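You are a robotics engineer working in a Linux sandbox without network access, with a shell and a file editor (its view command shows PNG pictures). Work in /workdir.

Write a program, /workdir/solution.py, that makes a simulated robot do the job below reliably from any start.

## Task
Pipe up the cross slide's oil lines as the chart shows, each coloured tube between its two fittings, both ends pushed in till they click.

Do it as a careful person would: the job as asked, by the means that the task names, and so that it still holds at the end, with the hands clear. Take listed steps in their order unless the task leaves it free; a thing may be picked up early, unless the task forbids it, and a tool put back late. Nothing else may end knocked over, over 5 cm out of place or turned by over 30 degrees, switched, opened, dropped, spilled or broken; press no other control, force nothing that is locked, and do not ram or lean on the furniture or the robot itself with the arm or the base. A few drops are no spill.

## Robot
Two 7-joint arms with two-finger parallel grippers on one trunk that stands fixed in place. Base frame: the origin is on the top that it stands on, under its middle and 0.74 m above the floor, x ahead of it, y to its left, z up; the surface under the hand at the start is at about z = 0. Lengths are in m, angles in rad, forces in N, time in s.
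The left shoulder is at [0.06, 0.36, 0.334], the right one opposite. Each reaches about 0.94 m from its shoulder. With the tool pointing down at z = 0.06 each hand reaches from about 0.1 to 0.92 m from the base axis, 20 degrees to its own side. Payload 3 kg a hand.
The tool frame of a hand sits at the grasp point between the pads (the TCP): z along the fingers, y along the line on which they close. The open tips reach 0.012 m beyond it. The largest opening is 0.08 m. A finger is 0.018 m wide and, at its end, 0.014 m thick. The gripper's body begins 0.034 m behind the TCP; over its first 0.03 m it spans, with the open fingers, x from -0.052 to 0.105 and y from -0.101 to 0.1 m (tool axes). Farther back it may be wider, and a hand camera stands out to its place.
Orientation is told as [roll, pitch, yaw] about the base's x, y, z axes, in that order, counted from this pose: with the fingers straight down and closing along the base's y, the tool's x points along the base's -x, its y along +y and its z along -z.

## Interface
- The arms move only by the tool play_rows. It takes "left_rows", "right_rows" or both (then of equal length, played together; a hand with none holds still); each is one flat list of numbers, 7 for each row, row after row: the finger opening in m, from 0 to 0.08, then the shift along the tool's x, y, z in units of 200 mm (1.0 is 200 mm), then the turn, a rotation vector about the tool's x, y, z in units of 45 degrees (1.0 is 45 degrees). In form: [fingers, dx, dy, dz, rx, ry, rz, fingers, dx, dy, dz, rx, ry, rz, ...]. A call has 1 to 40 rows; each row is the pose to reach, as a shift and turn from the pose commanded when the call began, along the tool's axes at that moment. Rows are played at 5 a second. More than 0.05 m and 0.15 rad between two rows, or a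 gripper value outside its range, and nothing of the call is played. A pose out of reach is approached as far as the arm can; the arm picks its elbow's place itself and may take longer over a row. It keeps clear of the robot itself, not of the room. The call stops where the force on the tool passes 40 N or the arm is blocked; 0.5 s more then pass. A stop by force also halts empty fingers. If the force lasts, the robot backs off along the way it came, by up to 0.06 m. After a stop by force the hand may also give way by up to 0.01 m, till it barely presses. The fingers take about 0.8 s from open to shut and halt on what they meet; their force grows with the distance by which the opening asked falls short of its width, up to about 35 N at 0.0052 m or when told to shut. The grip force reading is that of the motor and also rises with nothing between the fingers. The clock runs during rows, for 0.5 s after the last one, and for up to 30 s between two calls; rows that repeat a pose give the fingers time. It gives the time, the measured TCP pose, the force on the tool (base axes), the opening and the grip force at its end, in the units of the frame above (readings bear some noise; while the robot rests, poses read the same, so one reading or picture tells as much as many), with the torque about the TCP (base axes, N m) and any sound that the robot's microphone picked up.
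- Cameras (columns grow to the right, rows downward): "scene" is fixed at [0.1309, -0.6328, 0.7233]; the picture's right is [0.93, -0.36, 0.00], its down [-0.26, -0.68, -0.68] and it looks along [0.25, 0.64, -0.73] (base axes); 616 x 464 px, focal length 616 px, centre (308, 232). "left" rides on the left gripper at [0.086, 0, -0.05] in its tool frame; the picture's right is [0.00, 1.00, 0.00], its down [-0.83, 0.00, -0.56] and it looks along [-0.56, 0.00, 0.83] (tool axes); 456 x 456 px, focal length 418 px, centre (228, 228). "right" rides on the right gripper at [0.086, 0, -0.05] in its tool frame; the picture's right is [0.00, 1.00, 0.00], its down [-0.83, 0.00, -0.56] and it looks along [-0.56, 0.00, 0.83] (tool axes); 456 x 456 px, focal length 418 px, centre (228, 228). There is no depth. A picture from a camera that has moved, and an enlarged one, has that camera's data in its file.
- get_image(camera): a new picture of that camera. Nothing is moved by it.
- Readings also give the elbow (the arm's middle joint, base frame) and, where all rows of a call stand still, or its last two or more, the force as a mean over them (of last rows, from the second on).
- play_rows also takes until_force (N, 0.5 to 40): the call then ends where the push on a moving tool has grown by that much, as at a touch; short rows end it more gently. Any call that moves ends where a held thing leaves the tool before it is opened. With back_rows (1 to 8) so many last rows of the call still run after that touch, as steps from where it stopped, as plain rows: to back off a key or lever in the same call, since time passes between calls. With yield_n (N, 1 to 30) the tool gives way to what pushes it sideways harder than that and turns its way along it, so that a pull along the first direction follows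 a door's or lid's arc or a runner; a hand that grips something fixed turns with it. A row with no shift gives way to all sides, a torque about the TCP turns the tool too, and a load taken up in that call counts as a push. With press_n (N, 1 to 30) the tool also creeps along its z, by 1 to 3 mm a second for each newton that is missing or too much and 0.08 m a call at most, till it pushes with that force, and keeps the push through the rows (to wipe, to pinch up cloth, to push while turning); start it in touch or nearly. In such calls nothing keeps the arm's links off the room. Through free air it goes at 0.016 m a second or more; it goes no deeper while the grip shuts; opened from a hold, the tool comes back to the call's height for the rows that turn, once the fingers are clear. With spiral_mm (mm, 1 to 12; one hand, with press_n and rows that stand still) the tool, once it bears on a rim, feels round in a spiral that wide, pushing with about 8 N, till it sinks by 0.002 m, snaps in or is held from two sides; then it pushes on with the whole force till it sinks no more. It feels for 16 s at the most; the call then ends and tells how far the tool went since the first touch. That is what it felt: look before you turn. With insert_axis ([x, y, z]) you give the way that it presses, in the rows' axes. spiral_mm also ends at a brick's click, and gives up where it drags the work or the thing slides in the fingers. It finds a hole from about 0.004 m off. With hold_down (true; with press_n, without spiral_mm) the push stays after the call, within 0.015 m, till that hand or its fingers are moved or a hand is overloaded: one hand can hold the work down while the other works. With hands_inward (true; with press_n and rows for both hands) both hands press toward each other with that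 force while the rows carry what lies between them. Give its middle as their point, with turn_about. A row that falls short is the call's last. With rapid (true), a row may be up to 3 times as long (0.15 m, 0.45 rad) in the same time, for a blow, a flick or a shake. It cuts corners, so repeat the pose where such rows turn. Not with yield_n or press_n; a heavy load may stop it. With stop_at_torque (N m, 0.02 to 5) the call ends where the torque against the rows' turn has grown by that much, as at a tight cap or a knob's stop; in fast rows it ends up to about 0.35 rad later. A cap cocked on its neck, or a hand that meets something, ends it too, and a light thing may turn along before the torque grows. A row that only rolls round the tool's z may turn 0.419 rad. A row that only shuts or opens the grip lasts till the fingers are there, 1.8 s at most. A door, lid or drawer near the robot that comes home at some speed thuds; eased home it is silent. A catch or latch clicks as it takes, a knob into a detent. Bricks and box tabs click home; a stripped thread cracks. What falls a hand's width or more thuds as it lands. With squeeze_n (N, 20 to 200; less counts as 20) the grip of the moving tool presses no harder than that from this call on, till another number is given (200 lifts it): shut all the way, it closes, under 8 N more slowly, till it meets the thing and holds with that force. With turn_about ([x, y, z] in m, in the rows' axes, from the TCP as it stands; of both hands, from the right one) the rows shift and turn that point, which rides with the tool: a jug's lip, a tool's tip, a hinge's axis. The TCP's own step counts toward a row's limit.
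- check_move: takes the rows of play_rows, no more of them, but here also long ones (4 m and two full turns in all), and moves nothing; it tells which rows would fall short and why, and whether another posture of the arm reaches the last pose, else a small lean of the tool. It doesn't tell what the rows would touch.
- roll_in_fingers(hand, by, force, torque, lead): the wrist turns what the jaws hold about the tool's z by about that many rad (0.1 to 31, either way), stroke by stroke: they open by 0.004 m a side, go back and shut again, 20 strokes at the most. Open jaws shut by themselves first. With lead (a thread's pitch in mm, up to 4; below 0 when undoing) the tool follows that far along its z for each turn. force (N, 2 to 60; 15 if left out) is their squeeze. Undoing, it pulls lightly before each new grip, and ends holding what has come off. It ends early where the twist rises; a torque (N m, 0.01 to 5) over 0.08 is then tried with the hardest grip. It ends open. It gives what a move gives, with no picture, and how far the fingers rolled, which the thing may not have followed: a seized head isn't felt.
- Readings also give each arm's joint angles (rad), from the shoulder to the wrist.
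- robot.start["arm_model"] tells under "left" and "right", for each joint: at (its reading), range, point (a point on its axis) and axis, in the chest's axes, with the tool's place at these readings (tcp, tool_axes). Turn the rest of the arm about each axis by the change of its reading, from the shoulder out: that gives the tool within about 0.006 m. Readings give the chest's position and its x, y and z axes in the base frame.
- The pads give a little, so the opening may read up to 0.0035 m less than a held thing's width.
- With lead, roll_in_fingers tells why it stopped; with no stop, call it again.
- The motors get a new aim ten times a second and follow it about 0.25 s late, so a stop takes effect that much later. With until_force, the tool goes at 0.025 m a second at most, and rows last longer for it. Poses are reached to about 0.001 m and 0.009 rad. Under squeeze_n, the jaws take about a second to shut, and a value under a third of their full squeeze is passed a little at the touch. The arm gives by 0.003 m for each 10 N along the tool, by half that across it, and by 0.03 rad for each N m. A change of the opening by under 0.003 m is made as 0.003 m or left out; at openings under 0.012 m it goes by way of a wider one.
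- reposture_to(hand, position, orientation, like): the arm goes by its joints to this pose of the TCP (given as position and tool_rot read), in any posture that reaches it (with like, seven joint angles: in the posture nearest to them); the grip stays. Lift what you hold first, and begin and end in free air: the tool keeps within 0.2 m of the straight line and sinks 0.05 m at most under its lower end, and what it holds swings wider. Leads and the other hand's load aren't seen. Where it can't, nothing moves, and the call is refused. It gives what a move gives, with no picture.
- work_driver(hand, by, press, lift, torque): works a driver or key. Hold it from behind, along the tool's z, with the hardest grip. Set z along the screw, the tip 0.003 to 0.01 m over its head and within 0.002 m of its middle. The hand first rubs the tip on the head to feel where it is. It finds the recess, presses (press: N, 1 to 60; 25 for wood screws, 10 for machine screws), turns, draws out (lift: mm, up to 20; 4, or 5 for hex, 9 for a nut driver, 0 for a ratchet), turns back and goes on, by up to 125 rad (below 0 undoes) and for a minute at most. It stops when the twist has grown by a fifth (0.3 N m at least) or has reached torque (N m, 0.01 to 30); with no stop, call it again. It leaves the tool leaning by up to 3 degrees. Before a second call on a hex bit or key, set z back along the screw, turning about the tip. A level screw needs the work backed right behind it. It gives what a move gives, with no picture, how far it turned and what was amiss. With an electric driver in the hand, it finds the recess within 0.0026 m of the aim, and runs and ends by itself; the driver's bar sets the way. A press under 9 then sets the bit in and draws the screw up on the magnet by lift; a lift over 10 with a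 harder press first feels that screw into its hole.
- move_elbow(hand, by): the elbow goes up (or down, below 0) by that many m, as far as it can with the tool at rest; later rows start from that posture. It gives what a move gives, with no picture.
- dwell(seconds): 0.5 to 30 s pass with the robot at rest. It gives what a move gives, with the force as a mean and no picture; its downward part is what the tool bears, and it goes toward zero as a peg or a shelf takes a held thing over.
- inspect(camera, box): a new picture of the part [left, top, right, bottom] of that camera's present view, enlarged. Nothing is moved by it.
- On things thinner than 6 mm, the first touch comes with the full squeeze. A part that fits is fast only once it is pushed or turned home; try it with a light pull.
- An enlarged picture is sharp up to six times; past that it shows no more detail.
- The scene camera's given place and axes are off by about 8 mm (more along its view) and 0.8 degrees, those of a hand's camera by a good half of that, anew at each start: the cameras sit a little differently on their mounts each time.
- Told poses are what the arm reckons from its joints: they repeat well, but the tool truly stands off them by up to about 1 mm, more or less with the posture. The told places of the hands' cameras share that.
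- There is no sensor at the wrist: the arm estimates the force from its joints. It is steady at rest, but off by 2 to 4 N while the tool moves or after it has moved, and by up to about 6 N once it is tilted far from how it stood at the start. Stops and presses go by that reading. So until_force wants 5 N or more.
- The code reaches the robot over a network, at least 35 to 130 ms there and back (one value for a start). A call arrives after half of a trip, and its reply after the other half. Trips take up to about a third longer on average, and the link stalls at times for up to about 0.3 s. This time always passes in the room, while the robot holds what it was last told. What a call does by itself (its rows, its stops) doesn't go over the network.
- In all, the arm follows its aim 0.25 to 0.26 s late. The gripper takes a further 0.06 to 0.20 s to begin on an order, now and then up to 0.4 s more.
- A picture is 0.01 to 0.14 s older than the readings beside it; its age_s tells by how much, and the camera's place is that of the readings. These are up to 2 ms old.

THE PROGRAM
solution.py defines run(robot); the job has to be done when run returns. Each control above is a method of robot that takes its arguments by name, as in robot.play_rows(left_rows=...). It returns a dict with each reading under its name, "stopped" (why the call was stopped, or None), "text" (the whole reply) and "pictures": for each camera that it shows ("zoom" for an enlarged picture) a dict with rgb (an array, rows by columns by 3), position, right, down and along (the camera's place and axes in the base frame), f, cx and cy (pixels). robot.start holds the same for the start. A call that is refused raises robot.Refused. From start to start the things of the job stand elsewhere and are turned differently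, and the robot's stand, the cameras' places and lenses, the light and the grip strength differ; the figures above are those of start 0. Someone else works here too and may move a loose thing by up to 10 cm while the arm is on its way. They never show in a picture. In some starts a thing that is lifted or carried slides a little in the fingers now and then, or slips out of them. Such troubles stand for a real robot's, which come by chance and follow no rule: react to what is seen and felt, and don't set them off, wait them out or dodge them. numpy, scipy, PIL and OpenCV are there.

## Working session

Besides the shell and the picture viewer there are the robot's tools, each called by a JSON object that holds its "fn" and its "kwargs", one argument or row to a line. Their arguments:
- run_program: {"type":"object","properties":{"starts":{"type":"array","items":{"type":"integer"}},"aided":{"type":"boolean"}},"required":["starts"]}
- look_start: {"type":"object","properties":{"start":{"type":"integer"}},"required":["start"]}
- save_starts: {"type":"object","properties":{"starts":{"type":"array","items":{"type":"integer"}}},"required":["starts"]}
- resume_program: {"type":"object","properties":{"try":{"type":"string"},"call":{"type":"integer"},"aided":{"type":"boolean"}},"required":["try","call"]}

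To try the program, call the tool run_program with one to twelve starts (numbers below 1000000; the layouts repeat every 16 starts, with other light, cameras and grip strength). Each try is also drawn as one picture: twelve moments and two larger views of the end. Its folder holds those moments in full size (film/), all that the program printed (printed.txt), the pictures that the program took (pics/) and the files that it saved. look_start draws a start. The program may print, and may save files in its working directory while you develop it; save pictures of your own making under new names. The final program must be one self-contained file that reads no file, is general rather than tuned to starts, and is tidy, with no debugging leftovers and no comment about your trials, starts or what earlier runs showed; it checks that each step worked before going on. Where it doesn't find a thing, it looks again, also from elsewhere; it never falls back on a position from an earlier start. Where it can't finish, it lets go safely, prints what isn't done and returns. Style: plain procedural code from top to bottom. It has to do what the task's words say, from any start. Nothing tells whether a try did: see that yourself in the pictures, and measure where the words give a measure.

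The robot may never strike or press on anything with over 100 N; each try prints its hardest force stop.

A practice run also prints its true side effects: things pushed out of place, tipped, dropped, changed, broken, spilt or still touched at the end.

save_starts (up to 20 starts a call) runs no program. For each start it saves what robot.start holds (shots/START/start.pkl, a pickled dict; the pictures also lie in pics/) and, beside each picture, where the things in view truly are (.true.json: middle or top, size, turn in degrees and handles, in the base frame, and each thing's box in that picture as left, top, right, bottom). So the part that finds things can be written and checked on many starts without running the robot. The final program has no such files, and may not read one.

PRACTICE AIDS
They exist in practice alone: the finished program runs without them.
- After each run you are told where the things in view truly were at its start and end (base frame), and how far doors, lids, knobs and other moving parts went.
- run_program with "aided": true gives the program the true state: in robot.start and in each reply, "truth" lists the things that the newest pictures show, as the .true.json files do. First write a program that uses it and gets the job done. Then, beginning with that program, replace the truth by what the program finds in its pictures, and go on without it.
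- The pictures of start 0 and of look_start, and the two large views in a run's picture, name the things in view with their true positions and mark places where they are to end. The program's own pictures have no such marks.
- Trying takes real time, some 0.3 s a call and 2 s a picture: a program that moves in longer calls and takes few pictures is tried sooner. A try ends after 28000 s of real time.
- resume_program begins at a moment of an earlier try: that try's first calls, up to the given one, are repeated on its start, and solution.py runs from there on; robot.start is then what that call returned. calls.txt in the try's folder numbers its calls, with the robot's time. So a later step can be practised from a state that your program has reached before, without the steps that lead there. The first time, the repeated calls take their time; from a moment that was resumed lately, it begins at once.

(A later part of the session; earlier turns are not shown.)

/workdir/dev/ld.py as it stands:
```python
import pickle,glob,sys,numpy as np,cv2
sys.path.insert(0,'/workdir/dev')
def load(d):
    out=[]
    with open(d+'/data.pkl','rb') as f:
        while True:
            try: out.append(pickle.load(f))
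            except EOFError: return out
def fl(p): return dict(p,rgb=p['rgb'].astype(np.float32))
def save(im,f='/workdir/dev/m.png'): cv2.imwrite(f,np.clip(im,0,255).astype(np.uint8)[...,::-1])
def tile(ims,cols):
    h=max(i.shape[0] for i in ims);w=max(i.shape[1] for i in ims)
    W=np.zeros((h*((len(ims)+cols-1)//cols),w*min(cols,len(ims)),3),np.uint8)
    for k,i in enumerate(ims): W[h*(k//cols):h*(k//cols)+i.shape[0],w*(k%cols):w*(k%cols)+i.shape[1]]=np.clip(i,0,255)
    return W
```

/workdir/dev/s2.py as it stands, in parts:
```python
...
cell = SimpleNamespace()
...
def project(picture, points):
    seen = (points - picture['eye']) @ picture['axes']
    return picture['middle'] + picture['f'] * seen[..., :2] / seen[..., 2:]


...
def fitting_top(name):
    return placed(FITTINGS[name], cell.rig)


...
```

View /workdir/runs/021_start12/film.png

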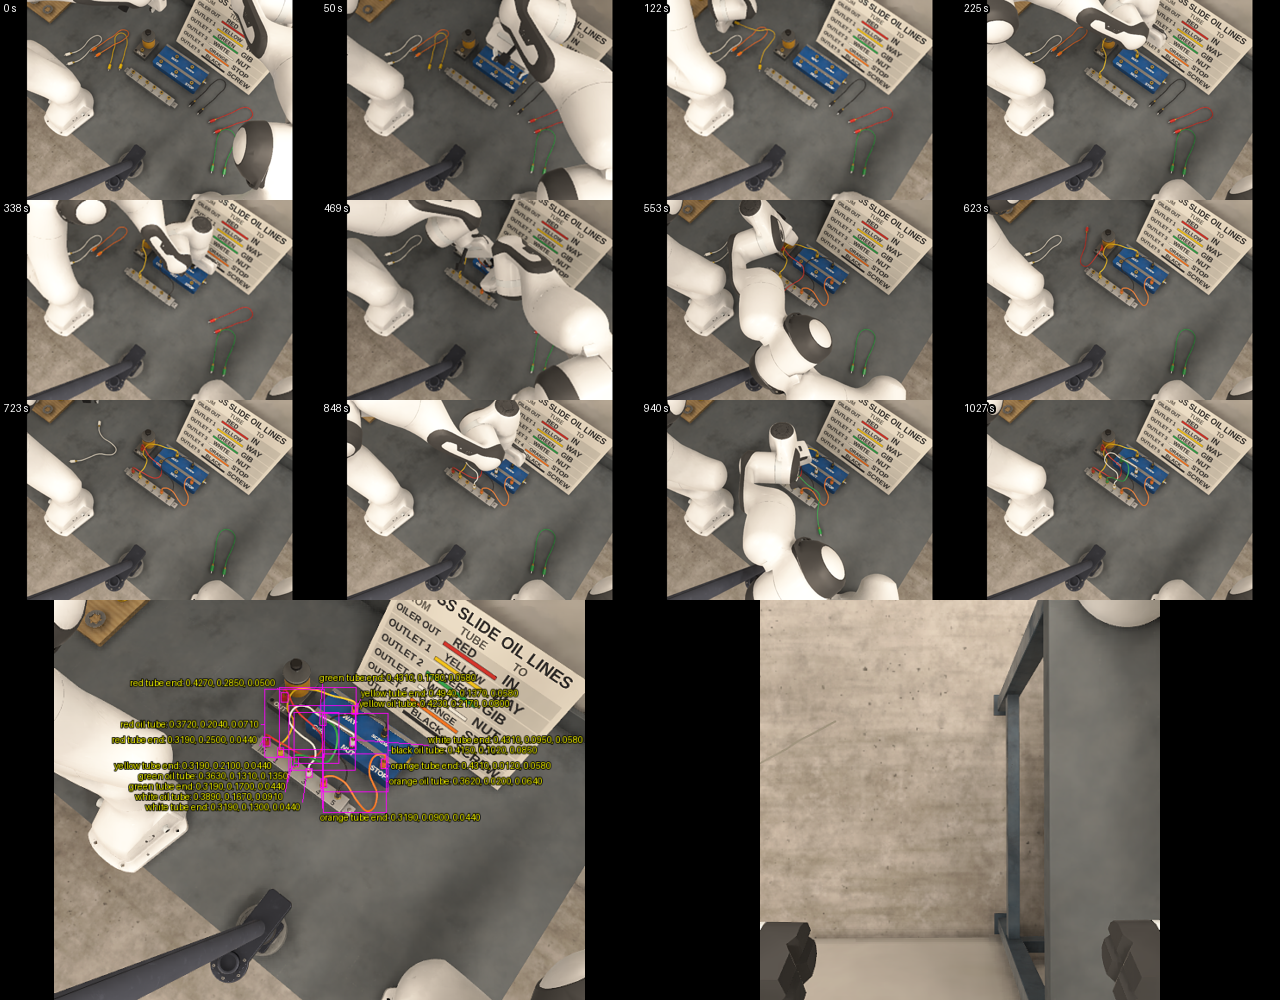

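```bash
cd /workdir; python dev/att.py runs/021_start{0,3,9,15} | cut -c1-170 | head -120; for d in runs/021_*; do echo $d $(head -c 400 $d/printed.txt); done
```

```text
## s/021_start0
[36 59] yellow 1 r:shift(0.35,0.3)@0.196,0.226,y-0.3 w012 spot[.175,.047]
[53 116] yellow 1 l:shift(0.35,3.1)@0.127,0.089,y-0.6 LIMIT40 w001 spot[.225,-.109]
[99 215] yellow WAY l:GIVE(0.00,0.0)@0.226,-0.120,y-3.8 UNREACH-body
[133 293] black 5 l:shift(0.35,0.0)@0.150,-0.024,y-0.0 high11
[143 309] black 5 l:shift(0.35,0.0)@0.153,-0.051,y0.0 high9
[153 325] black 5 r:shift(0.35,0.0)@0.150,-0.024,y0.0 high11
[164 346] black 5 r:shift(0.35,0.0)@0.152,-0.051,y0.0 high10
[174 361] black 5 l:shift(0.70,0.0)@0.149,-0.025,y0.0 high10
[185 383] black 5 l:shift(0.70,0.0)@0.153,-0.051,y0.0 high10
[195 399] black 5 l:shift(0.00,0.0)@0.256,-0.085,y-3.6T UNREACH-body
[199 405] black 5 l:shift(0.00,0.0)@0.210,-0.033,y-3.6T UNREACH-body
[203 410] black 5 r:shift(0.00,0.0)@0.263,-0.088,y2.7T w002 spot[.491,-.342]
[219 448] black 5 l:GIVE(0.00,0.0)@0.399,-0.249,y-1.0 high11
[230 473] black 5 r:GIVE(0.00,0.0)@0.399,-0.258,y-0.8 high11
[241 496] black 5 l:shift(0.00,-0.3)@0.428,-0.248,y-1.8 w012 spot[.269,-.161] check
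[322 664] orange 4 r:shift(0.70,0.0)@0.189,0.322,y-0.2 UNREACH-body
[330 682] orange 4 l:shift(0.70,0.0)@0.201,0.371,y-0.2 UNREACH-body
[336 694] orange 4 l:shift(0.70,0.0)@0.190,0.322,y-0.2 UNREACH-body
[341 700] orange 4 r:shift(0.70,0.0)@0.200,0.371,y-0.2 UNREACH-body
[347 711] orange 4 l:shift(0.70,0.3)@0.201,0.371,y0.1 UNREACH-body
[353 723] orange 4 l:shift(0.70,-0.3)@0.190,0.322,y-0.6 UNREACH-body
[358 728] orange 4 r:shift(0.00,0.0)@0.335,0.289,y0.0T w020 spot[.193,.046] high9
[374 762] orange 4 l:shift(0.00,0.0)@0.209,0.025,y-1.9 w012 spot[.306,-.170]
[391 802] orange 4 l:GIVE(0.00,0.0)@0.311,-0.177,y-4.4 UNREACH
[396 814] orange 4 r:GIVE(0.00,0.0)@0.311,-0.179,y1.9 w012 w013 spot[.346,-.196] nosnap nosnap nosnap spot[.179,-.115]
[445 951] orange 4 l:GIVE(0.00,0.0)@0.313,-0.110,y-3.1 UNREACH-body
## s/021_start3
[92 193] red OUT l:GIVE(0.00,0.0)@0.307,-0.166,y-0.4 high11
[104 219] red OUT r:GIVE(0.00,0.0)@0.308,-0.166,y-0.4 high11
[115 242] red OUT l:GIVE(0.25,0.0)@0.310,-0.167,y-0.4 high11
[126 265] red OUT l:shift(0.00,0.0)@0.390,-0.168,y0.0T w002 spot[.194,-.065]
[141 292] red OUT l:shift(0.35,0.0)@0.144,-0.033,y-0.6 w011 spot[.289,-.195]
[220 465] yellow 1 l:shift(0.70,0.0)@0.216,0.267,y0.0 w012 spot[.323,.491]
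[270 570] yellow WAY l:GIVE(0.00,0.0)@0.431,0.345,y-2.3 high11
[280 589] yellow WAY r:GIVE(0.25,0.0)@0.430,0.344,y4.0 UNREACH
[286 603] yellow WAY l:GIVE(0.25,0.0)@0.429,0.343,y-2.3 high10
[297 627] yellow WAY w017 POP POP spot[.397,.348] SNAP check
[387 804] orange STOP l:GIVE(0.00,0.0)@0.438,-0.248,y-3.8 UNREACH
[426 891] green 2 r:shift(0.70,0.0)@0.259,-0.429,y0.0 w012 spot[.457,-.339]
## s/021_start9
[36 60] orange 4 r:shift(0.35,-0.3)@0.225,0.241,y-0.1 w012 spot[.360,.356]
[141 318] yellow WAY l:GIVE(0.00,0.0)@0.356,-0.196,y-4.2 UNREACH-body
[214 480] black SCREW l:shift(0.35,0.3)@0.428,-0.297,y-3.8 UNREACH
[220 492] black SCREW r:shift(0.35,0.3)@0.427,-0.296,y2.4 w011 spot[.364,-.247]
[237 528] black SCREW l:GIVE(0.00,0.0)@0.377,-0.247,y-4.0 UNREACH
[271 605] red OUT l:shift(0.70,0.0)@0.218,-0.308,y0.0 w012 spot[.163,-.094]
[319 712] red IN w011 POP spot[.174,.037] nosnap SNAP check
[360 797] red IN l:shift(0.00,-0.7)@0.198,0.026,y0.3 w011 spot[.517,.392]
[379 836] red IN l:shift(0.35,3.5)@0.499,0.319,y1.4 w012 spot[.517,.392]
[395 869] red IN w012 POP spot[.174,.037] nosnap nosnap nosnap spot[.473,.382] check
[448 990] red OUT 
[470 1045] red OUT 
[492 1101] red OUT 
[514 1155] red OUT 
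[536 1211] red OUT 
[558 1266] red OUT check
[617 1395] white NUT r:GIVE(0.25,0.0)@0.305,-0.232,y1.0 w012 w011 nosnap nosnap nosnap spot[.312,-.216]
## /021_start15
[66 138] black SCREW r:GIVE(0.00,0.0)@0.370,-0.236,y1.5 w010 w012 nosnap SNAP
[98 214] orange 4 r:shift(0.35,0.0)@0.257,0.381,y-0.4 w012 spot[.228,.133]
[209 436] yellow WAY r:GIVE(0.00,0.0)@0.212,-0.012,y0.8 w010 w012 nosnap SNAP
[242 516] red OUT l:GIVE(0.00,0.0)@0.187,-0.129,y0.0 w012 w017 spot[.437,-.163]
[267 575] red OUT l:GIVE(0.00,0.0)@0.456,-0.168,y-4.0 UNREACH
[335 726] green 2 l:GIVE(0.00,0.0)@0.274,-0.151,y-4.4 UNREACH
[373 803] green GIB w010 POP spot[.194,-.045] SNAP check
[406 859] green GIB l:shift(0.70,3.1)@0.263,0.043,y-1.7 high6
[416 878] green GIB w010 POP spot[.194,-.045] SNAP check
[449 936] green GIB r:shift(0.00,-0.7)@0.255,0.042,y0.8 w012 spot[.209,-.019]
[524 1087] white NUT r:GIVE(0.00,0.0)@0.337,-0.142,y1.3 w012 w011 nosnap SNAP check
runs/021_start0 chart True y1-116 y1-154 y1+215 yWAY-228 yWAY+293 b5-309 b5-325 b5-346 b5-361 b5-383 b5-399 b5-405 b5-410 b5-448 b5-473 b5-496 b5-532 rOUT+599 rIN+664 o4-682 o4-694 o4-700 o4-711 o4-723 o4-728 o4-762 o4-802 o4-814 o4-951 o4-959 o4+1023 g2+1100 gGIB+1158 w3+1224 wNUT+1280 DONE 9
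runs/021_start10 chart True y1+137 yWAY+195 b5+262 bSCREW+316 rOUT+396 rIN+454 w3-490 w3+559 wNUT+610 o4+677 oSTOP+732 g2+798 gGIB+898 DONE 12
runs/021_start11 chart True y1-109 y1-120 y1+190 yWAY+283 o4+346 oSTOP-358 oSTOP+416 b5+483 bSCREW+535 rOUT+604 rIN+658 w3-695 w3+759 wNUT+820 g2+887 gGIB+976 DONE 12
runs/021_start12 chart True y1-108 y1+169 yWAY+225 b5+284 bSCREW+355 o4+421 oSTOP-433 oSTOP+494 rOUT+552 rIN-591 rIN-623 rIN+680 w3-723 w3+792 wNUT+848 g2-883 g2+954 gGIB+1014 DONE 12
runs/021_start13 chart True b5+143 bSCREW+214 y1-248 y1-260 y1-319 y1+383 yWAY+439 rOUT+512 rIN-548 rIN+614 o4-649 o4+732 oSTOP+784 g2+858 gGIB+912 w3+976 wNUT-989 wNUT+1049 DONE 12
runs/021_start14 chart True b5+139 bSCREW+190 o4+249 oSTOP-265 oSTOP+324 y1-360 y1+427 yWAY+489 rOUT+548 rIN-575 rIN+638 g2-685 g2+760 gGIB+815 w3+874 wNUT-886 wNUT+948 DONE 12
runs/021_start15 chart True b5+138 bSCREW+214 o4-249 o4+310 oSTOP+368 y1+436 yWAY+516 rOUT-575 rOUT-586 rOUT+666 rIN+719 g2-739 g2+803 gGIB-852pop gGIB-878 gGIB-929pop gGIB-969 gGIB+1024 w3+1087 wNUT+1157 DONE 12
runs/021_start2 chart True y1-116 y1-133 y1-145 y1-157 y1-187 y1+255 yWAY+313 b5+372 bSCREW+428 rOUT-451 rOUT-474 rOUT-500 rOUT-527 rOUT+598 rIN-651pop rIN-714pop rIN-754 rIN+814 o4+880 oSTOP+935 w3-974 w3+1041 wNUT+1096 g2+1166 gGIB+1224 DONE 12
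runs/021_start3 chart True b5+139 bSCREW+193 rOUT-219 rOUT-242 rOUT-265 rOUT-292 rOUT-325 rOUT+399 rIN+458 y1-500 y1+570 yWAY-589 yWAY-603 yWAY-627 yWAY-679pop yWAY+739 o4+804 oSTOP-816 oSTOP+883 g2-925 g2+992 gGIB+1044 w3+1106 wNUT+1160 DONE 11
runs/021_start5 chart True b5+138 bSCREW+190 y1+257 yWAY+310 rOUT+383 rIN+436 g2-470 g2+534 gGIB+588 o4+658 oSTOP+709 w3+770 wNUT-784 wNUT+843 DONE 12
runs/021_start6 chart True rOUT+142 rIN+202 y1-324 y1+386 yWAY+442 b5+521 bSCREW-533 bSCREW+596 o4-613 o4-628 o4-639 o4-670 o4+731 oSTOP-743 oSTOP+803 g2-845 g2+914 gGIB+971 w3+1035 wNUT+1085 DONE 12
runs/021_start9 chart True o4-121 o4+197 oSTOP+257 y1+318 yWAY-331 yWAY+398 b5+480 bSCREW-492 bSCREW-528 bSCREW-544 bSCREW+605 rOUT-646 rOUT+712 rIN-789pop rIN-836 rIN-869 rIN-981pop rOUT-1045 rOUT-1101 rOUT-1155 rOUT-1211 rOUT-1266 rOUT-1320 w3+1395 wNUT-1502 DONE 7
```

```bash
cd /workdir/dev; cat > t17.py <<'E'
from ld import *
from seat import *
e=[e for e in load('/workdir/runs/024_start13') if e['tag']=='check'][0]
cell.rig=e['rig']
ims=[]
for p in e['pics'][1::2]:
    im=p['rgb'].copy(); top=fitting_top('4')
    for z in (0,0.021,-0.008):
        u=project(p,top+np.array([0,0,z])); cv2.circle(im,tuple(int(v) for v in u),2,(0,255,255),-1)
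    ims.append(im); print(im.shape,p['f'],p['eye'])
save(tile(ims,3))
E
python t17.py
```

```text
(456, 456, 3) 2509.2 [0.1652677  0.16394178 0.30039652]
(456, 456, 3) 2383.7 [0.18704948 0.04484984 0.33787207]
(456, 456, 3) 2167.0 [ 0.17039442 -0.06920881  0.30128511]
(456, 456, 3) 1643.9 [ 0.20992276 -0.1158677   0.22499879]
(456, 456, 3) 1945.9 [0.24011198 0.18348106 0.22390777]
```

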